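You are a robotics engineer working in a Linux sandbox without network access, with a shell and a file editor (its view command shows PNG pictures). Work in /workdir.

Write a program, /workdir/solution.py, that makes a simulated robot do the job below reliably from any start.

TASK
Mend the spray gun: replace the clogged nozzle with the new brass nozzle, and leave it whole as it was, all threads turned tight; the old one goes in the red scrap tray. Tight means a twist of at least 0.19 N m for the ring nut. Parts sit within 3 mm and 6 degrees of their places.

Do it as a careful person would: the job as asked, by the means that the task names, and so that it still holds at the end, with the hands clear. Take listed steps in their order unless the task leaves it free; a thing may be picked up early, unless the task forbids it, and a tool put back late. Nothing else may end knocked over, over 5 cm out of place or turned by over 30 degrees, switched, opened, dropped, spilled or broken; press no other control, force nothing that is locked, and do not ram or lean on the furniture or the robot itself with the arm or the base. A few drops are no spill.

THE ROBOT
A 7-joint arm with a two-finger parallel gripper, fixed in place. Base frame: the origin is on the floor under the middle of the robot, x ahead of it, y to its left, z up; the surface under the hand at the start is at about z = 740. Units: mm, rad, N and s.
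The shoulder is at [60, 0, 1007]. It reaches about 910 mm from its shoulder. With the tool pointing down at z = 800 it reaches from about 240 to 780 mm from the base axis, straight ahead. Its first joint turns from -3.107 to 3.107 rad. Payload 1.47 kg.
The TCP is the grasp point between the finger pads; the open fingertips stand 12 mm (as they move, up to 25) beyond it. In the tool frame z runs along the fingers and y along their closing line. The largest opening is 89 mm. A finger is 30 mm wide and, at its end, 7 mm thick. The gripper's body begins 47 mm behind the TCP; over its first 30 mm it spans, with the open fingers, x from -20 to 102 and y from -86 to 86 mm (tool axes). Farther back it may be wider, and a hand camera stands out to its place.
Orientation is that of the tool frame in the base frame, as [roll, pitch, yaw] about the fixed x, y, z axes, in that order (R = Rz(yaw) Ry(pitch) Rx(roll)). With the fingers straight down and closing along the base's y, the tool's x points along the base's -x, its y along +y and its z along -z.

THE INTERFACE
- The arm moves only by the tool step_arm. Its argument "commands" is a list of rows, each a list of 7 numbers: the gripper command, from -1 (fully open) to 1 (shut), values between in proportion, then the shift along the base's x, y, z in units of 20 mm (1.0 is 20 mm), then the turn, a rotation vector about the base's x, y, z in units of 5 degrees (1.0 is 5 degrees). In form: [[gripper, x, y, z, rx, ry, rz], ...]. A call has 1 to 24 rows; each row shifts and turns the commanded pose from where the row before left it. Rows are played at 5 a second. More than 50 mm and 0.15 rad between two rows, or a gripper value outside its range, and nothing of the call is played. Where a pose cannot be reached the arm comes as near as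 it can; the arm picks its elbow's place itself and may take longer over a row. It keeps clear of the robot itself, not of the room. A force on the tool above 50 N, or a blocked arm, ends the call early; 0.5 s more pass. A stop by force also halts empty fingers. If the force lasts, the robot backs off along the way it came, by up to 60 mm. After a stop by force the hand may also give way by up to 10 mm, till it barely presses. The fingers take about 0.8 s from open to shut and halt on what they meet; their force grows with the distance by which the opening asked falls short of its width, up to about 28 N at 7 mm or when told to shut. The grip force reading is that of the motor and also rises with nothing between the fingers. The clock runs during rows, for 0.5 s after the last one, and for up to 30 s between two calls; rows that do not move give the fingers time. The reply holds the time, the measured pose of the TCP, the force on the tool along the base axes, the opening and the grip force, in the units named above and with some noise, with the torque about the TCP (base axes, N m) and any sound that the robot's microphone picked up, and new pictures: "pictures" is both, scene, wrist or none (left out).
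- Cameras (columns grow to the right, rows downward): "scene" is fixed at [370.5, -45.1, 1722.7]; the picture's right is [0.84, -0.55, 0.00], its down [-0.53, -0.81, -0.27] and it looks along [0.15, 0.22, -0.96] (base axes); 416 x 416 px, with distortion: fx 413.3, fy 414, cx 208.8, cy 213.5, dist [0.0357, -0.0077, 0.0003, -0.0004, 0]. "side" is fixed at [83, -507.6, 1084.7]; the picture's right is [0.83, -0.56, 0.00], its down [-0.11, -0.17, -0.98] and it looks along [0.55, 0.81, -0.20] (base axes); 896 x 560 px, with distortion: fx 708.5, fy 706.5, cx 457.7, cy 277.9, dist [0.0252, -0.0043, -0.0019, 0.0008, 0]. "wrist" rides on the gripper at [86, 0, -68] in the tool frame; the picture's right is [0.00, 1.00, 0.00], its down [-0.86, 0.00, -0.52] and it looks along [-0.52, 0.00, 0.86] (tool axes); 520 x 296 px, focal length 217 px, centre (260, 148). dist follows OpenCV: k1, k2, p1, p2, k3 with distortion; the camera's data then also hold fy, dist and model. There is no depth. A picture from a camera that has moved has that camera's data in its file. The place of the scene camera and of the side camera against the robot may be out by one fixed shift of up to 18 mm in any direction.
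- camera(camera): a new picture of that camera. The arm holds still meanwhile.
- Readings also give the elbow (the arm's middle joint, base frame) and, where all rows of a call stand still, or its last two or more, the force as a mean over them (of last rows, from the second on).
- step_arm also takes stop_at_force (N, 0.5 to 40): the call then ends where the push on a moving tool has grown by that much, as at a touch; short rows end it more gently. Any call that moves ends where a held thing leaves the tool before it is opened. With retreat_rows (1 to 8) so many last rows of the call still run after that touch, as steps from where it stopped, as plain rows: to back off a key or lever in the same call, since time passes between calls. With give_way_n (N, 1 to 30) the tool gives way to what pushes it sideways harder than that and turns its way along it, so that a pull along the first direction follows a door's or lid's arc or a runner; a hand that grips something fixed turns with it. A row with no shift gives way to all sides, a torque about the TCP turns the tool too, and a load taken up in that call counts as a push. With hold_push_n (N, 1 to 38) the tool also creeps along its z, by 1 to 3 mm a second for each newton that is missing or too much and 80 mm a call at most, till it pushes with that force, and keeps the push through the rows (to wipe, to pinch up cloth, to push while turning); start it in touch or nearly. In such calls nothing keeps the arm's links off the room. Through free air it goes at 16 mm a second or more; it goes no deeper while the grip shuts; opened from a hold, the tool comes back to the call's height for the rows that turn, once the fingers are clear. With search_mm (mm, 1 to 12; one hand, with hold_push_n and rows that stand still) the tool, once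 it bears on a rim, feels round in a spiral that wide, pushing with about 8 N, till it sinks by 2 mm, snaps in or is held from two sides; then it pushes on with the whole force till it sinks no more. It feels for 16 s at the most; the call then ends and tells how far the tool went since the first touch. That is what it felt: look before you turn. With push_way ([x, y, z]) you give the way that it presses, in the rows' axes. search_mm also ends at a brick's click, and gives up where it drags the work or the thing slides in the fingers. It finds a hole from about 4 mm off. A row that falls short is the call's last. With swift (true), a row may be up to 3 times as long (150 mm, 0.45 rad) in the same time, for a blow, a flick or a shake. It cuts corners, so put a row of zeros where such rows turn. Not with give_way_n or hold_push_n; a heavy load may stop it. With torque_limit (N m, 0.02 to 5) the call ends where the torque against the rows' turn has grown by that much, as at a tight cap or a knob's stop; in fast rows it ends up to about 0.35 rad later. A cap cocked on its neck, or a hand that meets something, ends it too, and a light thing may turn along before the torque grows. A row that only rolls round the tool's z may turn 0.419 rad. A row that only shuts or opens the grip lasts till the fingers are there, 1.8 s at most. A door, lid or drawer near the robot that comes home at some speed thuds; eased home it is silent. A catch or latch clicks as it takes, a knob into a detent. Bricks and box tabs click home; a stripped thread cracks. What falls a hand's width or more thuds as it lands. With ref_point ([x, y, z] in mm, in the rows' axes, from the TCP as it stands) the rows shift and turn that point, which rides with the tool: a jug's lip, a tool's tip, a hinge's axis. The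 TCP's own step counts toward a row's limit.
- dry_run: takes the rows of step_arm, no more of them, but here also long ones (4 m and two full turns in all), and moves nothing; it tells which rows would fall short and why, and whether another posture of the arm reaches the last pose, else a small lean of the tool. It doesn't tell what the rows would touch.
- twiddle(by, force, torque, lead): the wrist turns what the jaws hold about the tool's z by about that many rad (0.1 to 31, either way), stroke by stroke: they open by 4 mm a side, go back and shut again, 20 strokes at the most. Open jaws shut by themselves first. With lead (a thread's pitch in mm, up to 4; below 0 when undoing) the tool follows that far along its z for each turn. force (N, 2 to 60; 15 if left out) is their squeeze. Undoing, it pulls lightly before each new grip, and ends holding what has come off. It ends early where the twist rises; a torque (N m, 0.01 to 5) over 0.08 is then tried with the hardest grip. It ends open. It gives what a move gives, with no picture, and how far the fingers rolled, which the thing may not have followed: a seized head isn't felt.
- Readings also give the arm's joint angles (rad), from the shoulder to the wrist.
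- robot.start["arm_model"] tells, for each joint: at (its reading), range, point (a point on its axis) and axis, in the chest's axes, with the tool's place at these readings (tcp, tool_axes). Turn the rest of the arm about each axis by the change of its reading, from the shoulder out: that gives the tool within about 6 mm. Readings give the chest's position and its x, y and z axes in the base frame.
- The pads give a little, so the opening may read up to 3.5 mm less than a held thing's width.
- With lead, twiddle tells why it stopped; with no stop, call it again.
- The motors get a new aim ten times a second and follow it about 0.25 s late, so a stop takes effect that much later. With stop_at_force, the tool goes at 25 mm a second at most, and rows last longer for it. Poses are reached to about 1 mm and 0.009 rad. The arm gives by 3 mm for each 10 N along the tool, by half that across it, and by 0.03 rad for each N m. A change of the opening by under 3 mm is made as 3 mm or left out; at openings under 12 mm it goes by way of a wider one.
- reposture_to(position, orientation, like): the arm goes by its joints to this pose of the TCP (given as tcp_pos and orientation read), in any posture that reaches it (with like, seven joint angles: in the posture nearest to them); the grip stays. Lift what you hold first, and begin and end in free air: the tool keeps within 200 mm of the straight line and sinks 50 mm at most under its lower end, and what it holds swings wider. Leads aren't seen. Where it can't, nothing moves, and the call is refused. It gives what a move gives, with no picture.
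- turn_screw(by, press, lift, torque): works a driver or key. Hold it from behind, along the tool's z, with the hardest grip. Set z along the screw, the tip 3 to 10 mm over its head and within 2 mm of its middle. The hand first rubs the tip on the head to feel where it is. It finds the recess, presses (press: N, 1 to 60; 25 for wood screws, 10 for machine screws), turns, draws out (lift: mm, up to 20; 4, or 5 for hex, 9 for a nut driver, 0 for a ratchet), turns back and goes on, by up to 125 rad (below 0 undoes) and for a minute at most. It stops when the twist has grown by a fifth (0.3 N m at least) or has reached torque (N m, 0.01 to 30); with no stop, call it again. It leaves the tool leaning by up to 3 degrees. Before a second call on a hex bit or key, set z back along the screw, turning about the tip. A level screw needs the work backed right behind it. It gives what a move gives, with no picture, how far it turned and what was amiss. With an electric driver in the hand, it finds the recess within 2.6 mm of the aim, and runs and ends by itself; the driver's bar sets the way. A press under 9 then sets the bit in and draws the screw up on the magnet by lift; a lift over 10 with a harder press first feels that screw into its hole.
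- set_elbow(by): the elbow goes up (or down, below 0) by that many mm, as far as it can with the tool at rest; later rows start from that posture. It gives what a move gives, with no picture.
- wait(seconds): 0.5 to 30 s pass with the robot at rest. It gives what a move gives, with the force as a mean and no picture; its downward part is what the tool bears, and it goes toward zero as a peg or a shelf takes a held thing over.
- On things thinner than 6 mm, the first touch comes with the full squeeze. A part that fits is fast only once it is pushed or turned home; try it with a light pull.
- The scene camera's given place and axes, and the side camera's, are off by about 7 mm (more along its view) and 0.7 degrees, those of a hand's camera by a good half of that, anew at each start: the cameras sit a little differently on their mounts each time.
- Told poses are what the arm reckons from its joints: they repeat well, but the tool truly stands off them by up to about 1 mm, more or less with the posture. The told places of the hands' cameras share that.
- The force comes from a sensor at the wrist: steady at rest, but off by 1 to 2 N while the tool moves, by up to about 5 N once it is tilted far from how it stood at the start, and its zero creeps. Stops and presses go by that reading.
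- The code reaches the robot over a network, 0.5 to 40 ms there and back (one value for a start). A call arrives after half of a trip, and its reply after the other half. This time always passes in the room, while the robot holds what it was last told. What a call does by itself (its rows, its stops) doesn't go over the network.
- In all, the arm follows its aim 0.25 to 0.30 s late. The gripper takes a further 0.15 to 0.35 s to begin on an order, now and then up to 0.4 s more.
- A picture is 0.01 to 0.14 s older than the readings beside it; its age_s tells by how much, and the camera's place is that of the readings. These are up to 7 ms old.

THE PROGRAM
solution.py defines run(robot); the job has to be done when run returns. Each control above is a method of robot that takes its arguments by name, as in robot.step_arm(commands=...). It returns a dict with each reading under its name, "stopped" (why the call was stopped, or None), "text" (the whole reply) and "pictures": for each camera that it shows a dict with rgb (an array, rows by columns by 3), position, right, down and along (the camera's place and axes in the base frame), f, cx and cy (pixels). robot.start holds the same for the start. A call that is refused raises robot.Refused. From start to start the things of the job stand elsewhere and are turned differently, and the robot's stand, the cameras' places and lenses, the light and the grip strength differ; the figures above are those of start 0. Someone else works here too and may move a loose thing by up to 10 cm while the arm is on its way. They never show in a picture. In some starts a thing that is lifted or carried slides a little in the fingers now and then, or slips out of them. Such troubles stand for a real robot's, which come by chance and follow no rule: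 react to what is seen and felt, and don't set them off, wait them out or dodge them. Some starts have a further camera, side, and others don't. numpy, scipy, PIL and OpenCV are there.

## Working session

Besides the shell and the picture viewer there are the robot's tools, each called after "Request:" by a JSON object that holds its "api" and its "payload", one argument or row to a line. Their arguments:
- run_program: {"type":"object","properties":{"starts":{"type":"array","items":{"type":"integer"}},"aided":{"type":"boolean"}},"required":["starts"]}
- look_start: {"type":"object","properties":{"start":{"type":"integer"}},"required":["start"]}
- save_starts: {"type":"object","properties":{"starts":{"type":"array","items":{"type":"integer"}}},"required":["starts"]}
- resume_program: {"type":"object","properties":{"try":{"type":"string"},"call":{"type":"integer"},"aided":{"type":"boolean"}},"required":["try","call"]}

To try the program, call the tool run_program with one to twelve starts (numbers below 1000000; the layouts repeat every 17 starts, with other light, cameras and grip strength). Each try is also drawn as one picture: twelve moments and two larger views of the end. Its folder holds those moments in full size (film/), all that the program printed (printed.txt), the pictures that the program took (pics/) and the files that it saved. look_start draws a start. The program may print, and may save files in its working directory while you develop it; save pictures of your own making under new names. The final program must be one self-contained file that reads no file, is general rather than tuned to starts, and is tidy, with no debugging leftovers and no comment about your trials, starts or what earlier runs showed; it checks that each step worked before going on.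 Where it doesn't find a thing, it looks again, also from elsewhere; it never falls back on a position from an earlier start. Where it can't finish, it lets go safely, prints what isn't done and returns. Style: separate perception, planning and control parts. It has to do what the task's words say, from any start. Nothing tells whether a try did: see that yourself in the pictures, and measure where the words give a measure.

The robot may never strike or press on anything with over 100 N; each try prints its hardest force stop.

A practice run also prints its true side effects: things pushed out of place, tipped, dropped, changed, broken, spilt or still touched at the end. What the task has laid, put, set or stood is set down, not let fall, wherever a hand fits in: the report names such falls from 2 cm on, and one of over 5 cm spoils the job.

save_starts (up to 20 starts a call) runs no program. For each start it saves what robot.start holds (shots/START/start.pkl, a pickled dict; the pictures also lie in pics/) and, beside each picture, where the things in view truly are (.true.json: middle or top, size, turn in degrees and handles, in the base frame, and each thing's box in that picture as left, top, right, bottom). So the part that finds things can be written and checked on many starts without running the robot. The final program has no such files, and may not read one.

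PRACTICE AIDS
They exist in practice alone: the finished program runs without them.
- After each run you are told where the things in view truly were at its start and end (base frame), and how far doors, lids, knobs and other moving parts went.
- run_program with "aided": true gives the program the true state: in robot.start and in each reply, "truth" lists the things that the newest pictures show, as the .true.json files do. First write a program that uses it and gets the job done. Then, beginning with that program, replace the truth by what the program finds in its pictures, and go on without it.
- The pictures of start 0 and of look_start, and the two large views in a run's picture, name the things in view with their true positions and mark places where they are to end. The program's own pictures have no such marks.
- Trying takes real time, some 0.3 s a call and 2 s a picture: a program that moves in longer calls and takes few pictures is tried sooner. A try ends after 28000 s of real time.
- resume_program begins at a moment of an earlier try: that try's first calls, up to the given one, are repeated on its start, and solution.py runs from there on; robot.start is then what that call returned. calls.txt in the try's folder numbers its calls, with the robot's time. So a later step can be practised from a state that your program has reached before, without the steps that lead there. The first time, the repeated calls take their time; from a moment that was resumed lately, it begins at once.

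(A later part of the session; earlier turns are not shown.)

```bash
cd /workdir && cat src/20_view.py src/21_calib.py src/22_fit.py
```

```text
# ============================================================================
# Perception
# ============================================================================

class View:
    """A picture with its camera.  `mount` corrects the told place of the hand camera."""

    def __init__(self, picture, tool=None, width=None):
        self.rgb = np.asarray(picture["rgb"], np.float32)[..., :3]
        axes = np.column_stack([picture[k] for k in ("right", "down", "along")]).astype(float)
        self.told = Pose(np.array(picture["position"], float), Rotation.from_matrix(axes).as_matrix())
        self.camera = self.told
        self.focal = np.array([picture["f"], picture.get("fy", picture["f"])], float)
        self.centre = np.array([picture["cx"], picture["cy"]], float) - 0.5
        self.radial = np.array(picture.get("dist", (0.0, 0.0)), float)[:2]
        self.size = np.array(self.rgb.shape[1::-1])
        self.tool, self.width = tool, width
        self.colours = Colours(self.rgb)

    def remount(self, mount):
        self.camera = self.told * mount
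        return self

    def project(self, points):
        local = self.camera.undo(points)
        xy = local[..., :2] / np.maximum(local[..., 2:], 1.0)
        if self.radial.any():
            r2 = np.minimum((xy ** 2).sum(-1, keepdims=True), 2.0)
            xy = xy * (1 + self.radial[0] * r2 + self.radial[1] * r2 ** 2)
        return xy * self.focal + self.centre

    def rays(self, pixels):
        xy = (np.asarray(pixels, float) - self.centre) / self.focal
        r2 = (xy ** 2).sum(-1, keepdims=True)
        xy = xy / (1 + self.radial[0] * r2 + self.radial[1] * r2 ** 2)
        return np.concatenate([xy, np.ones_like(r2)], -1) @ self.camera.R.T

    def on_level(self, pixels, z):
        """Where the pixels' rays meet the level plane at height z."""
        rays = self.rays(pixels)
        return self.camera.p + rays * (z - self.camera.p[2]) / np.minimum(rays[..., 2:], -0.02)

    def clear(self):
        """The pixels that the robot's own fingers don't cover."""
        covered = np.zeros(self.rgb.shape[:2], np.uint8)
        for block in fingers(self.width).solids if self.tool else ():
            corners = (self.tool * block.place).apply(list(itertools.product(*zip(block.low, block.high))))
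            cv2.fillConvexPoly(covered, cv2.convexHull(self.project(corners).astype(np.int32)), 1)
        return ~grown(covered, 3)

    def shows(self, pixels, margin=2):
        return ((pixels >= margin) & (pixels <= self.size - 1 - margin)).all(-1)


def sample(image, pixels):
    """Bilinear values of an image at an array of pixels; zero outside it."""
    flat = np.asarray(pixels, np.float32).reshape(-1, 2)
    count = len(flat)
    rows = np.resize(flat, (count // 1024 + 1, 1024, 2)) if count > 1024 else flat[None]
    values = cv2.remap(image, rows, None, cv2.INTER_LINEAR, borderMode=cv2.BORDER_CONSTANT)
    return values.reshape((-1,) + image.shape[2:])[:count].reshape(pixels.shape[:-1] + image.shape[2:])


def disc(radius):
    return cv2.getStructuringElement(cv2.MORPH_ELLIPSE, (2 * radius + 1, 2 * radius + 1))


def opened(mask, radius):
    return cv2.morphologyEx(mask.astype(np.uint8), cv2.MORPH_OPEN, disc(radius)) > 0


def grown(mask, radius):
    return cv2.dilate(mask.astype(np.uint8), disc(radius)) > 0


def ramp(value, low, high):
    return np.clip((value - low) / (high - low), 0, 1).astype(np.float32)


class Colours:
    """Soft colour classes (0 to 1) of a picture, relative to the bench's wood in it."""

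    def __init__(self, rgb):
        self.log = np.log(cv2.GaussianBlur(rgb, (0, 0), 0.7) + 10)
        red, green, blue = np.moveaxis(self.log, -1, 0)
        warm, yellow, light = red - green, green - blue, self.log.mean(-1)
        likely = (warm > 0.02) & (warm < 0.45) & (yellow > 0.12) & (yellow < 0.65) & (light > 4.2)
        if likely.mean() < 0.02:
            likely = np.ones_like(likely)
        warm, yellow, light = (c - np.median(c[likely]) for c in (warm, yellow, light))
        self.green = ramp(warm, -0.25, -0.40) * ramp(yellow, -0.42, -0.32)
        self.blue = ramp(yellow, -0.48, -0.64) * ramp(warm, -0.25, -0.42)
        self.red = ramp(warm, 0.28, 0.48) * ramp(yellow, 0.05, -0.10)
        self.brass = ramp(yellow, 0.14, 0.36) * ramp(warm, -0.22, -0.12)
        self.black = ramp(light, -0.85, -1.25) * (1 - self.blue) * (1 - self.brass) * (1 - self.red)
        self.plaster = ramp(yellow, -0.06, -0.14) * ramp(yellow, -0.45, -0.35) * ramp(light, -0.8, -0.5)
        self.wood = (ramp(np.abs(warm), 0.22, 0.14) * ramp(yellow, -0.24, -0.16)
                     * ramp(yellow, 0.32, 0.22) * ramp(light, -1.0, -0.75))


class Chart:
    """A square grid on a level plane, on which pictures are laid out flat."""

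    def __init__(self, centre, span, cell):
        self.cell, self.count = cell, int(span / cell)
        self.corner = np.array(centre[:2], float) - span / 2
        steps = np.arange(self.count) * cell
        self.xy = np.stack(np.meshgrid(self.corner[0] + steps, self.corner[1] + steps), -1)

    def points(self, cells, z):
        xy = self.corner + np.asarray(cells, float) * self.cell
        return np.concatenate([xy, np.full(xy.shape[:-1] + (1,), z)], -1)

    def cells(self, points):
        return (np.asarray(points, float)[..., :2] - self.corner) / self.cell

    def depth(self, mask):
        """How far each cell lies inside a mask; below zero outside it."""
        mask = np.pad(mask, 1)
        depth = ndimage.distance_transform_edt(mask) - ndimage.distance_transform_edt(~mask)
        return (depth[1:-1, 1:-1] * self.cell).astype(np.float32)

    def value(self, layer, points):
        return sample(layer, np.clip(self.cells(points), 0, self.count - 1))

    def lay_out(self, view, images, z):
        pixels = view.project(np.dstack([self.xy, np.full(self.xy.shape[:2], z)])).astype(np.float32)
        return [cv2.remap(np.asarray(image, np.float32), pixels, None, cv2.INTER_LINEAR) for image in images]


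def bench_mask(view):
    """Pixels of bare wood, with the paint spots on it."""
    return ~opened(view.colours.wood < 0.5, 4) & ~opened(view.colours.black > 0.5, 2)


def grain_matches(views, chart, level, reach):
    """Spots of the bench top seen twice: rows of view, view, pixel, pixel."""
    half, flats = 13, []
    for view in views:
        grain, bench = chart.lay_out(view, [view.colours.log[..., 1:].mean(-1), bench_mask(view)], level)
        grain = cv2.GaussianBlur(grain, (0, 0), 0.8) - cv2.GaussianBlur(grain, (0, 0), 5)
        near = np.linalg.norm(chart.xy - view.camera.p[:2], axis=-1) < 1.3 * (view.camera.p[2] - level)
        usable = cv2.erode(((bench > 0.9) & near).astype(np.uint8), np.ones((2 * half + 5,) * 2, np.uint8))
        usable = np.pad(usable[40:-40, 40:-40], 40)
        spots = cv2.goodFeaturesToTrack(grain, 250, 0.005, 14, mask=usable, blockSize=9)
        flats.append((grain, usable, [] if spots is None else spots.reshape(-1, 2).astype(int)))
    rows = []
    for i, j in itertools.permutations(range(len(views)), 2):
        for x, y in [spot for spot in flats[i][2] if flats[j][1][spot[1], spot[0]]][:40]:
            patch = flats[i][0][y - half:y + half + 1, x - half:x + half + 1]
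            area = flats[j][0][y - half - reach:y + half + reach + 1, x - half - reach:x + half + reach + 1]
            likeness = cv2.matchTemplate(area, patch, cv2.TM_CCOEFF_NORMED)
            _, best, _, (u, v) = cv2.minMaxLoc(likeness)
            if best < 0.75 or min(u, v) == 0 or max(u, v) == 2 * reach:
                continue
            peak = likeness[v - 1:v + 2, u - 1:u + 2]
            slope = np.array([peak[1, 2] - peak[1, 0], peak[2, 1] - peak[0, 1]]) / 2
            mixed = (peak[2, 2] + peak[0, 0] - peak[0, 2] - peak[2, 0]) / 4
            curve = np.array([[peak[1, 2] + peak[1, 0] - 2 * best, mixed],
                              [mixed, peak[2, 1] + peak[0, 1] - 2 * best]])
            if np.linalg.eigvalsh(curve)[1] > -0.02:
                continue
            found = np.array([x + u - reach, y + v - reach]) - np.linalg.solve(curve, slope)
            rows.append([i, j, *views[i].project(chart.points([x, y], level)),
                         *views[j].project(chart.points(found, level))])
    return np.array(rows).reshape(-1, 6)


def calibrate(views, centre, level):
    """The hand camera's mount and the bench's height that make all pictures agree on the bench top.

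    Also returns points that were found to lie on the bench.
    """
    chart = Chart(centre, 1200, 1.25)
    spread = np.array([5.0, 5.0, 5.0, 0.01, 0.01, 0.01, 15.0])
    state = np.zeros(7)

    def apply(x):
        mount = Pose(x[:3], turn(x[3:6]))
        for view in views:
            view.remount(mount)
        return mount, level + x[6]

    def both_ends(x, rows):
        z = apply(x)[1]
        ends = np.zeros((2, len(rows), 3))
        for k, view in enumerate(views):
            for side in (0, 1):
                mine = rows[:, side] == k
                ends[side, mine] = view.on_level(rows[mine, 2 + 2 * side:4 + 2 * side], z)
        return ends

    def misfit(x, rows):
        first, second = both_ends(x, rows)
        return np.concatenate([(first - second)[:, :2].ravel(), 0.3 * x / spread])

    for reach, softness in ((20, 2.0), (5, 0.5)):
        rows = grain_matches(views, chart, apply(state)[1], reach)
        if len(rows) < 40:
            raise Trouble("too little of the bench top is in view")
        state = optimize.least_squares(misfit, state, args=(rows,), x_scale=spread,
                                       loss="cauchy", f_scale=softness).x
    first, second = both_ends(state, rows)
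    agree = np.linalg.norm(first - second, axis=1) < 1.2
    if agree.sum() < 40 or agree.mean() < 0.5:
        raise Trouble("the pictures of the bench top don't agree")
    return *apply(state), first[agree]


class Bench:
    """The bench top: its height, the part of it that has been seen, and the bare wood on that."""

    def __init__(self):
        self.level = BENCH_GUESS
        self.chart = Chart(SHOULDER + (330, 0, 0), 1600, 5.0)
        self.proven = np.zeros((0, 3))
        self.top = self.wood = np.zeros((self.chart.count,) * 2, bool)
        self.top_depth = None

    def extend(self, views, points):
        """Takes in more pictures, and points that lie on the bench."""
        self.proven = np.vstack([self.proven, points])
        hull = cv2.convexHull(self.chart.cells(self.proven).round().astype(np.int32))
        self.top = cv2.fillConvexPoly(np.zeros(self.top.shape, np.uint8), hull, 1) > 0
        self.top_depth = self.chart.depth(self.top)
        layers = np.array([self.chart.lay_out(view, [bench_mask(view) & view.clear, view.clear], self.level)
                           for view in views]).sum(0)
        self.wood = self.wood | (layers[0] > 0.55 * np.maximum(layers[1], 1))

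    def inside(self, points):
        return self.chart.value(self.top_depth, points)

    def keep(self, places, margin):
        """The places that are on the bench or within `margin` of it, brought down to its level."""
        return [Pose(at_height(place.p, self.level), place.R) for place in places if self.inside(place.p) > -margin]


class EdgeEvidence:
    """For the outline points of a posed model in one view: how much edge there is at each offset."""

    def __init__(self, model, pose, view, screens, reach):
        eye = view.camera.p
        points, tangents, outward, colours = model.outline(pose, eye)
        self.total = len(points)
        seen = view.shows(view.project(points))
        if view.tool is not None:
            screens = [*screens, (fingers(view.width), view.tool)]
        for other, place in screens:
            seen &= ~other.hides(place, points, eye, 1.0)
        self.view, self.points, colours = view, points[seen], colours[seen]
        self.pixels = view.project(self.points)
        side = unit(np.cross(tangents[seen], eye - self.points))
        side *= np.sign((side * outward[seen]).sum(1, keepdims=True))
        self.normals = unit(view.project(self.points + side) - self.pixels)
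        offsets = np.arange(-reach - 3, reach + 3.1, 0.5)
        line = self.pixels[:, None] + offsets[:, None] * self.normals[:, None]
        self.offsets = offsets[6:-6]
        self.strength = np.zeros((len(line), len(self.offsets)))
        if len(line):
            self.strength = self.steps(line) * self.colour_gate(line, colours) * view.shows(line[:, 6:-6], 1)

    def steps(self, line):
        """Changes along the lines, with colour counting more than brightness."""
        rgb = ndimage.gaussian_filter1d(sample(self.view.rgb, line), 1.2, axis=1)
        change = (rgb[:, 7:-5] - rgb[:, 5:-7]) / (ndimage.uniform_filter1d(rgb, 12, axis=1)[:, 6:-6] + 20)
        grey = change.mean(-1, keepdims=True)
        power = grey[..., 0] ** 2 + 3 * ((change - grey) ** 2).sum(-1)
        crest = power / (ndimage.maximum_filter1d(power, 9, axis=1) + 1e-9)
        return power / (power + 0.07 ** 2) * crest ** 2

    def colour_gate(self, line, colours):
        """High where a solid's colour lies inside the offset and not outside it."""
        gate = np.full((len(line), len(self.offsets)), 0.5)
        for colour in set(colours) - {"plain"}:
            mine = colours == colour
            share = sample(getattr(self.view.colours, colour), line[mine])
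            inside = np.maximum(share[:, :-12], share[:, 3:-9])
            outside = np.minimum(share[:, 12:], share[:, 9:-3])
            gate[mine] = 0.08 + 0.92 * np.clip(1.5 * (inside - outside), 0, 1)
        return gate

    def shift(self, moved_points):
        return ((self.view.project(moved_points) - self.pixels) * self.normals).sum(-1)

    def pull(self, at, blur):
        """The offsets that the edges near `at` draw the points to, and the trust in them."""
        weights = self.strength * np.exp(-0.5 * ((self.offsets - at[:, None]) / blur) ** 2)
        mass = weights.sum(1) + 1e-9
        return (weights * self.offsets).sum(1) / mass, mass / (mass + 1.0)

    def support(self):
        return self.strength[:, np.abs(self.offsets) <= 0.5].max(1) if len(self.points) else np.zeros(0)


@dataclass
class Fit:
    pose: Pose
    support: float   # how well the outline in view lies on edges of the right colour, 0 to 1
    seen: float      # the share of the outline that is in view


def freedom(shift=(0, 0, 0), swing=(0, 0, 0), axes=np.eye(3)):
    """The ways in which a pose may be off: one row of shift and rotation vector for each spread given."""
    ways = np.kron(np.eye(2), axes.T) * np.array([*shift, *swing], float)[:, None]
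    return ways[ways.any(1)]


def fit_model(model, start, views, ways, reach=10, screens=(), pivot=18.0):
    """Moves a model from `start`, in the given ways, till its outline lies on the edges in the views."""
    centre = start.apply(pivot * UP)

    def posed(amounts):
        twist = amounts @ ways
        rotation = turn(twist[3:])
        return Pose(centre + twist[:3] + rotation @ (start.p - centre), rotation @ start.R)

    amounts = np.zeros(len(ways))
    for span in (reach, max(reach / 2, 4), 3, 3):
        pose = posed(amounts)
        evidence = [EdgeEvidence(model, pose, view, screens, math.ceil(span)) for view in views]
        evidence = [e for e in evidence if len(e.points)]
        if not evidence:
            return Fit(start, 0.0, 0.0)
        nudges = [posed(amounts + 0.01 * way) * pose.inverse() for way in np.eye(len(ways))]
        slopes = [np.column_stack([e.shift(nudge.apply(e.points)) / 0.01 for nudge in nudges]) for e in evidence]
        step = np.zeros(len(ways))
        for blur in np.geomspace(span / 2, max(span / 6, 0.8), 10):
            matrix, vector = np.eye(len(ways)), -amounts
            for e, slope in zip(evidence, slopes):
                target, trust = e.pull(slope @ step, blur)
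                weighted = slope.T * trust / blur
                matrix, vector = matrix + weighted @ slope, vector + weighted @ target
            step = np.linalg.solve(matrix, vector)
        amounts = amounts + step
    return rate(model, posed(amounts), views, screens)


def rate(model, pose, views, screens=()):
    evidence = [EdgeEvidence(model, pose, view, screens, 3) for view in views]
    support = np.concatenate([e.support() for e in evidence])
    return Fit(pose, support.sum() / (len(support) + 5), len(support) / max(sum(e.total for e in evidence), 1))
```

```bash
cd /workdir && cat src/23_find.py src/30_plan.py
```

```text
SLIDING = freedom(shift=(8, 8, 0), swing=(0, 0, 0.1))


def colour_map(views, chart, colour, z):
    """For each cell of the level z, the share of the views that see this colour there."""
    layers = np.array([chart.lay_out(view, [getattr(view.colours, colour) * view.clear, view.clear], z)
                       for view in views])
    return layers[:, 0].sum(0) / np.maximum(layers[:, 1].sum(0), 1)


def likely_places(views, colour, z, footprint, size, turns=1, least=0.3):
    """Poses on the level z, best first, where a footprint is filled with a colour and its surroundings are not."""
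    cell = 5.0 if size > 100 else 3.0
    chart = Chart(SHOULDER + (330, 0, 0), 1600, cell)
    seen = colour_map(views, chart, colour, z)
    steps = np.arange(-(size / 2 + 30) // cell, (size / 2 + 30) // cell + 1.5) * cell
    x, y = np.meshgrid(steps - steps.mean(), steps - steps.mean())
    yaws, scores = np.arange(turns) * math.pi / turns, []
    for yaw in yaws:
        inside = footprint(x * math.cos(yaw) + y * math.sin(yaw), y * math.cos(yaw) - x * math.sin(yaw))
        around = grown(inside, round(24 / cell)) & ~grown(inside, round(11 / cell))
        scores.append(cv2.filter2D(seen, -1, inside / inside.sum() - around / around.sum()))
    best = np.max(scores, axis=0) * (radius_of(chart.xy) > 200) * (radius_of(chart.xy) < 830)
    rows, columns = np.nonzero((best > least) & (best == ndimage.maximum_filter(best, round(size / cell))))
    return [Pose.upright(chart.points((column, row), z), yaws[np.argmax([score[row, column] for score in scores])])
            for row, column in sorted(zip(rows, columns), key=lambda place: -best[place])]


def rectangle(block):
    return lambda x, y: (abs(x) < block.high[0]) & (abs(y) < block.high[1])


def best_fit(model, starts, views, ways, least, **options):
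    """The best of the fits from several starting poses, or None if even that is poor."""
    fits = [fit_model(model, start, views, ways, **options) for start in starts]
    return max((fit for fit in fits if fit.support >= least), key=lambda fit: fit.support, default=None)


def find_gun(views, level, least=0.3):
    places = likely_places(views, "green", level + 12, rectangle(PLATE), 250, turns=24, least=0.2)
    starts = [Pose.upright(at_height(place.p - PLATE.place.p[0] * heading(place.yaw + half), level), place.yaw + half)
              for place in places[:3] for half in (0, math.pi)]
    return best_fit(GUN, starts, views, SLIDING, least)


def find_tray(views, bench):
    places = likely_places(views, "red", bench.level + 14, rectangle(TRAY.solids[0]), 150, turns=18)
    return best_fit(TRAY, bench.keep(places, 100)[:3], views, SLIDING, 0.35)


def find_board(views, bench):
    """The spares board has the bench's colour, so it is found by its two holes."""
    places = likely_places(views, "black", bench.level + 23, lambda x, y: np.hypot(abs(x) - 25, y) < 7, 66, turns=24)
    return best_fit(BOARD, bench.keep(places, 60)[:6], views, SLIDING, 0.38, reach=6)


def part_spots(part, views, bench):
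    """Spots on the bench, likeliest first, where there is something of a part's colour and size."""
    radius = 0.42 * part.width
    places = likely_places(views, part.colour, bench.level + 14, lambda x, y: np.hypot(x, y) < radius, 2.4 * radius)
    return sorted((place.p for place in bench.keep(places, 70)), key=lambda spot: bench.inside(spot) < 0)


def find_part(part, spots, views, screens):
    """Fits a loose part near the spots, in each way in which it may have come to rest."""
    eighths = np.arange(8) * math.pi / 4
    standing = [turn(yaw * UP) for yaw in (eighths / 2 if part.keyed else [0.0])]
    lying = [turn(yaw * UP) @ turn([0, math.pi / 2, 0]) for yaw in eighths]
    flipped = [turn([0, math.pi, 0])] if part is RING else []
    if part.keyed:
        lying += [axes @ turn(math.pi / 2 * UP) for axes in lying]
    starts = [part.resting(axes, spot) for spot in spots for axes in standing + lying + flipped]
    ways = freedom(shift=(6, 6, 4), swing=(0.04, 0.04, 0.3))
    return best_fit(part.model, starts, views, ways, 0.3, screens=screens, pivot=part.height / 2)
# ============================================================================
# Planning
# ============================================================================

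ROLL_LIMIT = 2.25     # of the camera's side, from the outward direction
HOVER = 50.0          # the hand looks from this far above a grasp
HEAD_HOVER = 222.0    # the TCP's height above the bench when it is over the gun's head
OPENING = 14.0        # how much wider than a part the jaws open
LEAN_SEEN = 0.06      # a smaller lean of a part is within the error of the pictures


def roll_of(tool):
    return wrap(yaw_and_tilt(tool.R)[0] - azimuth(tool.p))


def hand_at(point, roll, tilt=0.0):
    return Pose(np.array(point, float), tool_axes(azimuth(point) + roll, tilt))


def overreach(tool):
    """By how much a pose lies beyond the arm's reach, judged by the place of the wrist."""
    wrist = tool.p - 247 * tool.axis - SHOULDER
    return math.hypot(math.hypot(*wrist[:2]) - 76 * max(-tool.axis[2], 0), wrist[2]) - 645


def within_reach(tool):
    """The pose, drawn in towards the robot as far as the arm's reach asks."""
    while overreach(tool) > -2:
        tool = tool.shifted(-heading(azimuth(tool.p)))
    return tool


def line_of_poses(start, start_roll, goal, step, swing):
    """Poses along a straight line; the hand turns the way round that its wrist allows."""
    sweep = azimuth(goal.p) + roll_of(goal) - azimuth(start.p) - start_roll
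    rest = rotvec_of(turn(-sweep * UP) @ goal.R @ start.R.T)
    count = math.ceil(max(np.linalg.norm(goal.p - start.p) / step, (abs(sweep) + np.linalg.norm(rest)) / swing, 1))
    return [Pose(start.p + share * (goal.p - start.p), turn(share * sweep * UP) @ turn(share * rest) @ start.R)
            for share in np.arange(1, count + 1) / count]


def survey_poses(centre, level, side):
    """Five views of the bench around `centre`, from different places and with the hand turned differently."""
    out = azimuth(centre)
    middle = at_height(SHOULDER + np.clip(radius_of(centre) - 50, 380, 520) * heading(out), level + 330)
    return [hand_at(middle + side * aside * heading(out + math.pi / 2), side * roll, math.radians(tilt))
            for aside, roll, tilt in ((80, 2.25, 20), (0, 1.2, -10), (0, 0, 25), (0, -1.2, -10), (-80, -2.25, 20))]


def is_lying(pose):
    return abs(pose.axis[2]) < 0.7


def is_upright(pose):
    return pose.axis[2] >= 0.7


def righted(axes):
    """The axes after the shortest turn that brings their z upright."""
    return turn(unit(np.cross(axes[:, 2], UP)) * math.acos(np.clip(axes[2, 2], -1, 1))) @ axes


def grasps_from_above(part, pose):
    """Lists of grasps, the first to be preferred: along the axis of a part that stands, across one that lies."""
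    middle = part.middle(pose)
    if is_lying(pose):
        tips = max(middle[2] - 9, part.lowest(pose) + 2)
        return [[Pose(at_height(middle, tips + fingertip_reach(part.width)), tool_axes(bearing(pose.axis) + half))
                 for half in (0, math.pi)]]
    axis = pose.axis * np.sign(pose.axis[2]) if LEAN_SEEN < pose.lean < math.pi - LEAN_SEEN else UP
    lean = turn(np.cross(UP, axis))
    return [[Pose(middle + (part.hold + higher - part.height / 2) * axis, lean @ tool_axes(yaw))
             for yaw in np.arange(36) * math.pi / 18] for higher in (0, 2.5)]


def slanted_grasps(part, pose):
    """Grasps from which a quarter turn about the closing line stands a lying part up, or lays a flipped one down.

    The hand leans over the side of the part that is to come up, so that it clears the bench before and after.
    """
    tip, middle, tools = fingertip_reach(part.width), part.middle(pose), []
    for side in [bearing(pose.axis)] if is_lying(pose) else np.arange(12) * math.pi / 6:
        end = part.height / 2 - min(part.bare, 5) if is_lying(pose) else part.width / 2 - 2
        for axes in (tool_axes(side, -math.radians(33)), tool_axes(side + math.pi, math.radians(57))):
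            tool = Pose(middle - (tip - 10) * axes[:, 2], axes)
            corners = tool.apply([(-15, 0, tip), (15, 0, tip)])
            higher = max(part.lowest(pose) + 2 - corners[:, 2].min(), 0)
            back = max(-end - ((corners - middle) @ heading(side)).min(), 0)
            tools.append(tool.shifted(higher * UP + back * heading(side)))
    return [tools[::2], tools[1::2]]


def quarter_turned(axes, tool):
    """A part's axes after the quarter turn that goes with a slanted grasp."""
    if abs(axes[2, 2]) < 0.7:
        return righted(axes)
    return turn(unit(np.cross(UP, tool.axis)) * math.pi / 2) @ axes


@functools.lru_cache(maxsize=None)
def hand_points(width):
    """Points on the outside of the hand and wrist (tool frame), and the room that each should have."""
    tip = fingertip_reach(width)
    finger = [(x, side * (width / 2 + out), tip - back) for x in np.linspace(-15, 15, 7) for side in (-1, 1)
              for out, back in ((0, 0), (4, 0), (8, 0), (13, 15), (20, 30), (34, 42))]
    body = [(x, y, -47) for x in np.linspace(-20, 102, 6) for y in np.linspace(-86, 86, 7)]
    body += [(x, y, z) for x in (-62, -20, 20, 60, 102) for y in (-60, -20, 20, 60) for z in (-90, -130)]
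    body += [55 * heading(angle) + z * UP for angle in np.arange(8) * math.pi / 4 for z in (-170, -210, -250, -290)]
    return np.array(finger + body, float), np.array([0.0] * len(finger) + [8.0] * len(body))


class Site:
    """What stands where on the bench, and the choice of grasps, free spots and routes among it."""

    def __init__(self):
        self.bench = Bench()
        self.gun = self.tray = self.board = None
        self.mounted = [OLD_NOZZLE, CAP, RING]
        self.loose = {}
        self.open_depth = None

    @property
    def level(self):
        return self.bench.level

    def things(self, without=None):
        """Models and poses of everything known."""
        things = [(GUN, self.gun), (AIR_INLET, self.gun), (TRAY, self.tray), (BOARD, self.board)]
        things += [(part.model, part.on_gun(self.gun)) for part in self.mounted if part is not without]
        things += [(part.model, pose) for part, pose in self.loose.items() if part is not without]
        return [(model, pose) for model, pose in things if pose is not None]

    def gap(self, points, without=None):
        return np.min([model.gap(pose, points) for model, pose in self.things(without)], axis=0)

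    def map_open_bench(self):
        """Marks the bench that is free of unknown things, such as the leaflet."""
        bench = self.bench
        known = self.gap(np.dstack([bench.chart.xy, np.full(bench.top.shape, self.level + 10)])) < 45
        self.open_depth = bench.chart.depth(~opened(~(bench.top & bench.wood | known), 4))

    def room(self, tool, width, without=None, load=None):
        """The hand's least distance from known things, and how far it reaches out over the unknown."""
        points, margins = hand_points(round(width))
        points = tool.apply(points)
        height = points[:, 2] - self.level
        gap = min((self.gap(points, without) - margins).min(), height[margins > 0].min() + 10)
        if load is not None:
            part, in_hand = load
            gap = min(gap, self.gap(part.middle(tool * in_hand)[None])[0] - math.hypot(part.width, part.height) / 2)
        beyond = -self.bench.chart.value(self.open_depth, points) - 0.3 * height
        return gap, beyond[height < 290].max(initial=0.0)

    def merit(self, tool, width, without, roll):
        """Higher for a hand pose with more room, and with less turning from `roll`."""
        gap, overhang = self.room(tool, width, without)
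        if gap < 0.5 or abs(roll_of(tool)) > ROLL_LIMIT or overreach(tool) > 5:
            return -math.inf
        return 2 * min(gap, 5) + min(gap, 15) - 0.25 * overhang - abs(roll_of(tool) - roll)

    def best(self, tools, width, without, roll):
        merits = [self.merit(tool, width, without, roll) for tool in tools]
        return tools[int(np.argmax(merits))] if max(merits, default=-math.inf) > -math.inf else None

    def grasp(self, part, pose, roll, choices):
        """The best grasp of a loose part from the first list of choices that has one, and the opening for it."""
        for extra, least in ((OPENING, 3.0), (OPENING / 2, 0.5)):
            for tools in choices:
                tool = self.best(tools, part.width + extra, part, roll)
                if tool is not None and self.room(tool, part.width + extra, part)[0] >= least:
                    return tool, part.width + extra
        return None, None

    def support(self, spot):
        """The height of whatever lies under a spot: the bench, the tray's floor, the board or the gun's plate."""
        if TRAY.gap(self.tray, spot + 10 * UP) < 0:
            return self.level + TRAY_FLOOR
        heights = np.arange(0.5, 30.0)
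        gaps = [model.gap(pose, spot + heights[:, None] * UP) for model, pose in self.things() if model in (GUN, BOARD)]
        return self.level + heights[np.min(gaps, axis=0) < 0].max(initial=0.0)

    def free_spots(self, near, clear):
        """Spots on the bench, nearest first, with bare wood for `clear` all round them."""
        chart = self.bench.chart
        spots = np.dstack([chart.xy, np.full(chart.xy.shape[:2], self.level)])[::4, ::4].reshape(-1, 3)
        spots = spots[(radius_of(spots) > 340) & (radius_of(spots) < 630) & (self.bench.inside(spots) > clear)]
        spots = spots[(chart.value(self.open_depth, spots) > clear) & (self.gap(spots + 10 * UP) > clear)]
        return spots[np.argsort(np.linalg.norm((spots - near)[:, :2], axis=1))]

    def set_downs(self, part, in_hand, axes, spot, turns=18):
        """Hand poses, turned all ways about the vertical, that rest a held part with these axes on a spot."""
        return [part.resting(turn(yaw * UP) @ axes, spot) * in_hand.inverse()
                for yaw in np.arange(turns) * 2 * math.pi / turns]

    def parking(self, part, in_hand, axes, near, roll):
        """The hand pose that sets a held part down on a free spot, with room to take it up again."""
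        for clear in (85, 65, 45):
            for spot in self.free_spots(near, clear)[:40]:
                tool = self.best(self.set_downs(part, in_hand, axes, spot, 12), part.width + OPENING, part, roll)
                if tool is not None and self.room(tool, part.width + OPENING, part)[0] > clear / 5:
                    return tool
        raise Trouble(f"there is no free spot for the {part.name}")

    def route(self, start, start_roll, goal, width, load):
        """Up, across and down again, no higher than the things on the way ask for."""
        ceiling = max(self.level + 275, start.p[2], goal.p[2])
        for height in np.append(np.arange(max(start.p[2], goal.p[2]), ceiling, 25), ceiling):
            first, second = (within_reach(Pose(at_height(end.p, height), end.R)) for end in (start, goal))
            rooms = np.array([self.room(tool, width, load=load)
                              for tool in line_of_poses(first, start_roll, second, 30, 0.35)])
            if rooms[:, 0].min() > 12 and rooms[:, 1].max() < 25:
                break
        return [first, second, goal]
```

```bash
cd /workdir && cat src/40_arm.py
```

```text
# ============================================================================
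# Control
# ============================================================================

class Arm:
    """Moves the hand through absolute poses, and keeps the latest readings."""

    def __init__(self, robot):
        self.robot = robot
        self.jaws = -1.0
        self.mount = Pose.upright((0, 0, 0))
        self.tare = np.zeros(3)
        self.read(robot.start)
        self.aim = self.tool

    def read(self, reply):
        self.reply = reply
        axes = Rotation.from_euler("xyz", reply["orientation"]).as_matrix()
        self.tool = Pose(np.array(reply["tcp_pos"], float), axes)
        self.force = np.array(reply["force"], float) - self.tare
        self.twist = reply["moment"][2]
        self.width = reply["width"]

    @property
    def roll(self):
        """The hand's turn from the outward direction, counted on past half a turn as the wrist is."""
        wrist = -self.reply["joint angles"][6]
        return wrist + wrap(roll_of(self.aim) - wrist)

    def rows(self, poses):
        return [[self.jaws, *((new.p - old.p) / 20).tolist(), *(np.degrees(rotvec_of(new.R @ old.R.T)) / 5).tolist()]
                for old, new in zip([self.aim, *poses], poses)]

    def play(self, poses, **options):
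        """Goes through the poses, one row each.  Returns whether it got through without a stop."""
        for first in range(0, len(poses), 24):
            batch = poses[first:first + 24]
            self.read(self.robot.step_arm(commands=self.rows(batch), **options))
            if self.reply["stopped"]:
                self.aim = self.tool
                return False
            self.aim = batch[-1]
        return True

    def path(self, goals, step=32.0):
        poses, roll = [self.aim], self.roll
        for goal in goals:
            poses += line_of_poses(poses[-1], roll, goal, step, 0.14)
            roll = roll_of(goal)
        return poses[1:]

    def move(self, *goals, step=32.0, **options):
        return self.play(self.path(goals, step), **options)

    def feel(self, goal, force=3.0):
        """Moves slowly till the goal or a touch.  Returns whether it touched."""
        return not self.move(goal, step=3.0, stop_at_force=force)

    def trim(self, goal, point=(0, 0, 0)):
        """Takes out what friction leaves of the sideways error of a point that rides with the tool."""
        for _ in range(4):
            error = at_height(goal.apply(point) - self.tool.apply(point), 0)
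            if np.linalg.norm(error) < 0.25 or not self.play([self.aim.shifted(0.8 * error)]):
                break
            self.aim = goal

    def zero_force(self):
        self.tare, self.force = self.tare + self.force, np.zeros(3)

    def yield_sideways(self):
        """Goes along with the side force of something fixed that the jaws hold."""
        side = at_height(self.force, 0)
        if np.linalg.norm(side) > 1.0:
            self.play([self.aim.shifted(0.25 * side)])

    def spin(self, angle, rise=0.0, rate=0.4, **options):
        """Turns the hand about the vertical, anticlockwise from above."""
        count = math.ceil(abs(angle) / rate)
        return self.play([Pose(self.aim.p + share * rise * UP, turn(share * angle * UP) @ self.aim.R)
                          for share in np.arange(1, count + 1) / count], **options)

    def open(self, width):
        jaws = float(np.clip(1 - 2 * width / 89, -1, 1))
        if jaws != self.jaws:
            self.jaws = jaws
            self.play([self.aim])

    def shut(self):
        self.open(0)

    def holds(self, part):
        return self.jaws == 1 and abs(self.width - part.width) < 0.12 * part.width + 2

    def rest(self):
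        """Stands still, for steady readings."""
        self.play([self.aim] * 2)

    def look(self):
        self.play([self.aim], pictures="wrist")
        return View(self.reply["pictures"]["wrist"], self.tool, self.width).remount(self.mount)

    def overview(self):
        return View(self.robot.camera(camera="scene")["pictures"]["scene"])

    def raise_elbow(self):
        self.read(self.robot.set_elbow(by=150))
        self.aim = self.tool
```

```bash
cd /workdir && cat src/50_job.py
```

```text
# ============================================================================
# The job
# ============================================================================

TRIES = 8
STROKE = 4.0          # the turn of one stroke on the ring nut
TIGHT = 0.28          # the twist that the ring nut is given


class Mishap(Exception):
    """A step went wrong in a way that can be put right."""


class Job:
    def __init__(self, robot):
        self.arm = Arm(robot)
        self.site = Site()
        self.load = None       # the part in the jaws, and its pose in the tool frame
        self.hints = {}        # for parts that aren't placed exactly: spots to look at first

    # -- getting about ---------------------------------------------------------

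    def travel(self, goal):
        route = self.site.route(self.arm.aim, self.arm.roll, goal, self.arm.width, self.load)
        arrived = self.arm.move(*route)
        self.check_hold()
        if not arrived or np.linalg.norm(self.arm.tool.p - goal.p) > 12:
            raise Mishap(f"the hand didn't get to its place ({self.arm.reply['stopped']})")

    def rise(self, by=HOVER):
        self.arm.move(within_reach(self.arm.aim.shifted(by * UP)), step=15)
        self.check_hold()

    def check_hold(self):
        if self.load and not self.arm.holds(self.load[0]):
            part, self.load = self.load[0], None
            self.hints[part] = [at_height(self.arm.tool.p, self.site.level)]
            self.arm.open(part.width + OPENING)
            raise Mishap(f"the {part.name} has slipped out")

    # -- finding things --------------------------------------------------------

    def survey(self, centre):
        """Pictures of the bench around `centre`, taken from high above everything on it."""
        arm, views = self.arm, []
        top = self.site.level + 330
        arm.move(within_reach(Pose(at_height(arm.aim.p, max(arm.aim.p[2], top)), arm.aim.R)))
        for pose in survey_poses(centre, self.site.level, -math.copysign(1, -arm.roll)):
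            arm.move(pose)
            views.append(arm.look())
        return views

    def survey_centres(self, first):
        """Where to survey: around `first`, then to its left and right, and further round."""
        return [SHOULDER + radius_of(first) * heading(np.clip(azimuth(first) + aside, -1.4, 1.4))
                for aside in (0, 0.45, -0.45, 0.9, -0.9)]

    def get_bearings(self):
        """Calibrates the hand camera, maps the bench, and finds the gun and the tray."""
        arm, site = self.arm, self.site
        arm.raise_elbow()
        sightings = [find_gun([view], site.level) for view in (arm.look(), arm.overview())]
        sighting = max(filter(None, sightings), key=lambda fit: fit.support, default=None)
        for centre in self.survey_centres(sighting.pose.p if sighting else arm.tool.p):
            views = self.survey(centre)
            try:
                arm.mount, site.bench.level, points = calibrate(views, centre, site.level)
            except Trouble as trouble:
                print(f"{trouble}; looking from elsewhere")
                continue
            site.bench.extend(views, points)
            fits = find_gun(views, site.level), find_tray(views, site.bench), find_board(views, site.bench)
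            site.gun, site.tray, site.board = (fit.pose if fit else old for fit, old
                                               in zip(fits, (site.gun, site.tray, site.board)))
            if site.gun and site.tray:
                break
        else:
            raise Trouble("the spray gun and the scrap tray weren't both found")
        site.map_open_bench()
        self.hints[NEW_NOZZLE] = self.unexplained(part_spots(NEW_NOZZLE, views, site.bench), NEW_NOZZLE)[:3]
        print("calib", arm.mount.p, site.level, site.gun.p)
        side = math.copysign(1, arm.roll)
        close = [self.look_at_gun(side * roll) for roll in (2.0, 0.4, -1.2)]
        arm.mount, site.bench.level, _ = calibrate(views + close, centre, site.level)
        site.gun = Pose(at_height(site.gun.p, site.level), site.gun.R)
        site.gun = fit_model(gun_with(site.mounted), site.gun, close, freedom((4, 4, 1), (0, 0, 0.05)), reach=5).pose
        print("calib", arm.mount.p, site.level, site.gun.p)

    def unexplained(self, spots, part):
        """Leaves out the spots where something else is known to show a part's colour."""
        others = [(AIR_INLET, self.site.gun, 25, 42), (GUN, self.site.gun, 1, 30)]
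        others += [(other.model, pose, 5, 12) for other, pose in self.site.loose.items() if other is not part]
        return [spot for spot in spots
                if all(model.gap(pose, spot + height * UP) > least for model, pose, least, height in others)]

    def look_at_gun(self, roll):
        """Brings the hand over the gun's head and measures where the gun stands.  Returns the picture."""
        arm, site = self.arm, self.site
        for _ in range(TRIES):
            self.travel(within_reach(hand_at(site.gun.p + HEAD_HOVER * UP, roll)))
            view = arm.look()
            arm.zero_force()
            self.check_hold()
            screens = [(self.load[0].model, arm.tool * self.load[1])] if self.load else []
            fit = fit_model(gun_with(site.mounted), site.gun, [view], SLIDING, reach=6, screens=screens)
            print("gun", fit.pose.p, fit.pose.p - site.gun.p, round(math.degrees(fit.pose.yaw), 1), round(fit.support, 2))
            if fit.support < 0.36:
                self.search_gun(view)
            else:
                moved, site.gun = flat_distance(fit.pose.p, site.gun.p), fit.pose
                if moved < 4:
                    return view
        raise Trouble("the spray gun doesn't stay where it is seen")

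    def search_gun(self, view):
        print("the spray gun isn't where it was; looking for it")
        site = self.site
        views = itertools.chain([[view]], map(self.survey, self.survey_centres(site.gun.p)))
        fit = next(filter(None, (find_gun(some, site.gun.p[2]) for some in views)), None)
        if fit is None:
            raise Trouble("the spray gun can't be found")
        site.gun = fit.pose

    def two_views(self, spot):
        """Pictures of a spot from two sides, from as near as there is room."""
        arm, site = self.arm, self.site
        first = np.clip(arm.roll, -1.9, 1.9)
        for height in (105, 150, 230, 290):
            tools = [within_reach(hand_at(spot + height * UP, roll)) for roll in (first, first - math.copysign(1.7, first))]
            rooms = np.array([site.room(tool, arm.width) for tool in line_of_poses(tools[0], first, tools[1], 30, 0.3)])
            if rooms[:, 0].min() > 12 and rooms[:, 1].max() < 40:
                break
        views = []
        for tool in tools:
            self.travel(tool)
            views.append(arm.look())
        return views

    def examine(self, part, spot):
        """Looks closely at a spot.  Returns the part's pose if it lies there or near by."""
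        site = self.site
        for _ in range(3):
            views = self.two_views(spot)
            board = find_board(views, site.bench)
            site.board = board.pose if board else site.board
            spots = [s for s in self.unexplained(part_spots(part, views, site.bench), part) if flat_distance(s, spot) < 200]
            spots = [at_height(s, z) for s in spots[:3] for z in {site.level, site.support(s)}]
            fit = find_part(part, spots, views, [thing for thing in site.things(part) if thing[0] is not TRAY])
            print("examine", part.name, spot, spots, fit and round(fit.support, 2))
            if fit is None or flat_distance(part.middle(fit.pose), spot) < 35:
                break
            spot = at_height(part.middle(fit.pose), site.level)
        return fit and fit.pose

    def examine_head(self, part):
        """Returns the part's pose if it has come to rest on the gun's head."""
        site = self.site
        views = self.two_views(at_height(site.gun.p, site.level + 130))
        seat = part.on_gun(site.gun)
        yaws = np.arange(6) * math.pi / 6 if part.keyed else [0.0]
        starts = [Pose.upright(seat.p + higher * UP, yaw) for higher in (0, 12, 24) for yaw in yaws]
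        fit = best_fit(part.model, starts, views, freedom((4, 4, 6), (0.1, 0.1, 0.3)), 0.35, pivot=part.height / 2)
        print("examine head", part.name, fit and (fit.pose.p - seat.p, fit.pose.lean, fit.support))
        return fit and fit.pose

    def locate(self, part):
        """Finds a loose part: first at the spots hinted at, then by surveys of the bench."""
        site = self.site
        site.loose.pop(part, None)
        hints = self.hints.pop(part, [])

        def findings():
            if any(flat_distance(spot, site.gun.p) < 45 for spot in hints):
                yield self.examine_head(part)
            for spot in hints:
                yield self.examine(part, spot)
            for centre in self.survey_centres(hints[0] if hints else site.gun.p):
                for spot in self.unexplained(part_spots(part, self.survey(centre), site.bench), part)[:4]:
                    yield self.examine(part, spot)

        pose = next(filter(None, findings()), None)
        if pose is None:
            raise Trouble(f"the {part.name} can't be found")
        site.loose[part] = pose
        print("located", part.name, part.middle(pose), round(math.degrees(pose.lean), 1), round(math.degrees(bearing(pose.axis))))

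    # -- taking and setting down -----------------------------------------------

    def grip(self, part, pose, tool, trim=True):
        """Goes down to a grasp, shuts the jaws and checks that the part is between them."""
        arm = self.arm
        start = arm.aim
        arm.move(tool.shifted(32 * UP), step=15)
        if trim:
            arm.trim(arm.aim)
        if arm.feel(tool, force=4.0):
            if arm.tool.p[2] > tool.p[2] + 3:
                arm.move(start, step=10)
                raise Mishap(f"the fingers met something on the way to the {part.name}")
            arm.move(arm.aim.shifted(1.5 * UP))
        in_hand = arm.tool.inverse() * pose
        arm.shut()
        if not arm.holds(part):
            arm.open(part.width + OPENING)
            arm.move(start, step=10)
            raise Mishap(f"the jaws didn't shut on the {part.name}")
        self.load = part, in_hand.shifted([0, -part.middle(in_hand)[1], 0])

    def pick_loose(self, part, slanted=False):
        """Takes a loose part, after a last look from just above the grasp.  Returns False if there is no room."""
        arm, site = self.arm, self.site
        pose = site.loose[part]
        tool, opening = site.grasp(part, pose, arm.roll, (slanted_grasps if slanted else grasps_from_above)(part, pose))
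        if tool is None:
            return False
        arm.open(opening)
        self.travel(within_reach(tool.shifted(HOVER * UP)))
        ways = freedom((4, 4, 0), (0, 0, 0.15 if part.keyed or is_lying(pose) else 0))
        fit = fit_model(part.model, pose, [arm.look()], ways, reach=8, pivot=part.height / 2)
        shift = part.middle(fit.pose) - part.middle(pose)
        print("pick", part.name, shift, round(fit.support, 2), round(roll_of(tool), 2), np.array(site.room(tool, opening, part)))
        del site.loose[part]
        self.hints[part] = [at_height(part.middle(pose), site.level)]
        if fit.support < 0.33 or np.linalg.norm(shift) > 4:
            raise Mishap(f"the {part.name} isn't where it was")
        self.grip(part, fit.pose, tool.shifted(shift))
        self.rise()
        return True

    def pick_from_gun(self, part):
        arm, site = self.arm, self.site
        roll = -STROKE / 2 if part is RING else np.clip(arm.roll, -1.5, 1.5)
        arm.open(part.width + OPENING)
        self.look_at_gun(roll)
        pose = part.on_gun(site.gun)
        self.grip(part, pose, hand_at(pose.p + part.hold * UP, roll), trim=part is not RING)
        if part is RING:
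            self.unscrew()
        else:
            arm.yield_sideways()
        site.mounted.remove(part)
        above = within_reach(Pose(at_height(arm.aim.p, site.gun.p[2] + HEAD_HOVER), arm.aim.R))
        snagged = arm.feel(above, force=6.0)
        self.check_hold()
        if snagged:
            raise Trouble(f"the {part.name} is stuck on the gun")

    def pick(self, part, upright=False):
        """Takes a part from wherever it is; with `upright`, one that lies is stood up first."""
        site = self.site
        if part in site.mounted:
            return self.pick_from_gun(part)
        for _ in range(TRIES):
            if part not in site.loose:
                self.locate(part)
            turning = upright and not is_upright(site.loose[part])
            if turning and self.pick_loose(part, slanted=True):
                self.park(part, quarter_turned((self.arm.tool * self.load[1]).R, self.arm.tool))
            elif not self.pick_loose(part):
                raise Trouble(f"there is no room to take the {part.name}")
            elif turning:
                self.park(part)
            else:
                return
            self.forget(part)
        raise Trouble(f"the {part.name} can't be stood up")

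    def forget(self, part):
        """Marks a part's place as no more than a hint."""
        self.hints[part] = [at_height(part.middle(self.site.loose.pop(part)), self.site.level)]

    def measure_hold(self, view=None):
        """Measures how the part sits in the jaws."""
        view = view or self.arm.look()
        self.check_hold()
        part, in_hand = self.load
        ways = freedom((3, 0.4, 2), (0.01, 0.03, 0.1 if part.keyed else 0), view.tool.R)
        fit = fit_model(part.model, view.tool * in_hand, [view], ways, reach=8, pivot=part.height / 2)
        seen = view.tool.inverse() * fit.pose
        print("hold", part.name, part.middle(in_hand), part.middle(seen), np.degrees(rotvec_of(seen.R @ in_hand.R.T)), round(fit.support, 2))
        if fit.support > 0.3:
            self.load = part, seen

    def set_down(self, tool, level):
        """Lowers the held part till it stands on the level, lets go of it and goes up."""
        arm, (part, in_hand) = self.arm, self.load
        arm.move(tool.shifted(18 * UP), step=15)
        self.check_hold()
        touched = arm.feel(tool.shifted(-8 * UP))
        self.check_hold()
        print("set down", part.name, touched, arm.tool.p - tool.p)
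        if not touched or arm.tool.p[2] > tool.p[2] + 14:
            self.rise()
            raise Mishap(f"the {part.name} didn't come to stand where it should")
        pose = arm.tool * in_hand
        self.site.loose[part] = part.resting(righted(pose.R) if is_upright(pose) else pose.R,
                                             at_height(part.middle(pose), level))
        self.load = None
        arm.open(part.width + OPENING)
        self.rise()

    def park(self, part, axes=None):
        """Sets a held part down on a free spot on the robot's side, as it is held or with the given axes."""
        arm, site = self.arm, self.site
        if axes is None:
            self.measure_hold()
            axes = (arm.tool * self.load[1]).R
            axes = righted(axes) if axes[2, 2] > 0.7 else axes
        near = arm.tool.p - 80 * heading(azimuth(arm.tool.p))
        tool = site.parking(part, self.load[1], axes, near, arm.roll)
        self.travel(tool.shifted(HOVER * UP))
        self.set_down(tool, site.level)

    def scrap(self, part):
        """Sets the old nozzle down in the middle of the tray."""
        arm, site = self.arm, self.site
        axes = (arm.tool * self.load[1]).R
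        for _ in range(TRIES):
            tools = site.set_downs(part, self.load[1], axes, site.tray.p + TRAY_FLOOR * UP)
            tool = site.best([tool.shifted(HOVER * UP) for tool in tools], part.width + OPENING, part, arm.roll)
            if tool is None:
                raise Trouble("the scrap tray is out of reach")
            self.travel(within_reach(tool.shifted(25 * UP)))
            fit = find_tray([arm.look()], site.bench)
            self.check_hold()
            print("tray", fit and (fit.pose.p - site.tray.p, round(fit.support, 2)))
            if fit and flat_distance(fit.pose.p, site.tray.p) < 8:
                return self.set_down(tool.shifted(fit.pose.p - site.tray.p - HOVER * UP), site.level + TRAY_FLOOR)
            fit = fit or find_tray(self.survey(site.tray.p), site.bench)
            site.tray = fit.pose if fit else site.tray
        raise Trouble("the scrap tray can't be found")

    # -- work on the head ------------------------------------------------------

    def unscrew(self):
        """Undoes the ring nut stroke by stroke, till a light pull lifts it."""
        arm = self.arm
        for _ in range(14):
            arm.yield_sideways()
            arm.spin(STROKE, rise=PITCH * STROKE / (2 * math.pi))
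            print("unscrew", arm.aim.p, arm.tool.p, arm.force)
            arm.yield_sideways()
            top = arm.aim
            arm.play([top.shifted(3 * UP)] * 3)
            print("   pull", arm.tool.p, arm.force)
            if arm.force[2] > -2.5:
                return
            arm.move(top)
            arm.open(RING.width + 10)
            arm.spin(-STROKE)
            arm.shut()
        raise Trouble("the ring nut doesn't come off")

    def seating(self, roll):
        """The hand pose, turned nearly by `roll`, that has the held part on its seat."""
        part, in_hand = self.load
        seat = part.on_gun(self.site.gun)
        yaws = (0, math.pi) if part.keyed else np.arange(180) * math.pi / 90
        return min((Pose(seat.p, seat.R @ turn(yaw * UP)) * in_hand.inverse() for yaw in yaws),
                   key=lambda tool: abs(roll_of(tool) - roll))

    def install(self, part):
        """Sets a held part on the gun's head."""
        arm, site = self.arm, self.site
        self.measure_hold()
        roll = roll_of(self.seating(STROKE / 2 if part is RING else 0.0 if part.keyed else np.clip(arm.roll, -1.5, 1.5)))
        self.measure_hold(self.look_at_gun(roll))
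        tool, foot = self.seating(roll), self.load[1].p
        clear, slack = {NEW_NOZZLE: (15.0, 5.0), CAP: (27.0, 4.0), RING: (53.0, 15.0)}[part]
        arm.move(tool.shifted(clear * UP), step=10)
        for aside in [0 * UP] + [radius * heading(angle) for radius, count in ((1.0, 6), (2.0, 10))
                                 for angle in np.arange(count) * 2 * math.pi / count]:
            arm.move(Pose(at_height(tool.p + aside, arm.aim.p[2]), tool.R))
            arm.trim(arm.aim, foot)
            print("over", arm.tool.apply(foot) - tool.apply(foot))
            touched = arm.feel(tool.shifted(aside - 6 * UP))
            self.check_hold()
            print("install", part.name, touched, arm.tool.apply(foot) - tool.apply(foot), arm.force)
            if arm.tool.p[2] < tool.p[2] + slack:
                break
            arm.move(arm.aim.shifted(3 * UP))
        else:
            self.rise(HEAD_HOVER + site.level - arm.aim.p[2])
            self.park(part)
            raise Mishap(f"the {part.name} didn't go on")
        if part is RING:
            self.screw_on()
        self.load = None
        arm.open(part.width + OPENING)
        site.mounted.append(part)
        self.check_seat(part)

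    def check_seat(self, part):
        site = self.site
        view = self.look_at_gun(self.arm.roll)
        seat = part.on_gun(site.gun)
        fit = fit_model(part.model, seat, [view], freedom((1, 1, 4), (0.02, 0.02, 0.2 if part.keyed else 0)), pivot=part.height / 2)
        print("seat", part.name, fit.pose.p - seat.p, round(math.degrees(fit.pose.lean), 1), round(math.degrees(wrap(fit.pose.yaw - seat.yaw)), 1), round(fit.support, 2))

    def screw_on(self):
        arm = self.arm
        for stroke in range(14):
            arm.yield_sideways()
            free = arm.spin(-STROKE, rise=-PITCH * STROKE / (2 * math.pi), rate=0.4 if stroke < 4 else 0.1, torque_limit=0.12)
            print("screw", arm.aim.p, arm.tool.p, arm.force, arm.twist, round(arm.roll, 2), arm.reply["stopped"])
            if not free:
                break
            arm.yield_sideways()
            arm.open(RING.width + 10)
            arm.spin(STROKE)
            arm.shut()
        for _ in range(20):
            arm.rest()
            print("tight", arm.twist, round(arm.roll, 3), round(roll_of(arm.tool), 3), arm.force, arm.width)
            if abs(arm.twist) > TIGHT:
                break
            arm.spin(-0.03)

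    # -- the whole -------------------------------------------------------------

    def transfer(self, part, put, upright=False):
        """Takes a part and puts it somewhere, again after each mishap."""
        for _ in range(TRIES):
            try:
                if not self.load:
                    self.pick(part, upright)
                return put(part)
            except Mishap as mishap:
                print(mishap)
        raise Trouble(f"too much went wrong with the {part.name}")

    def mend(self):
        self.get_bearings()
        self.locate(NEW_NOZZLE)
        self.transfer(RING, self.park)
        self.transfer(CAP, self.park)
        self.transfer(OLD_NOZZLE, self.scrap)
        for part in (NEW_NOZZLE, CAP, RING):
            self.transfer(part, self.install, upright=True)
        self.check_seat(CAP)
        self.rise(60)


def run(robot):
    job = Job(robot)
    try:
        job.mend()
    except (Trouble, Mishap) as trouble:
        print("not done:", trouble)
```

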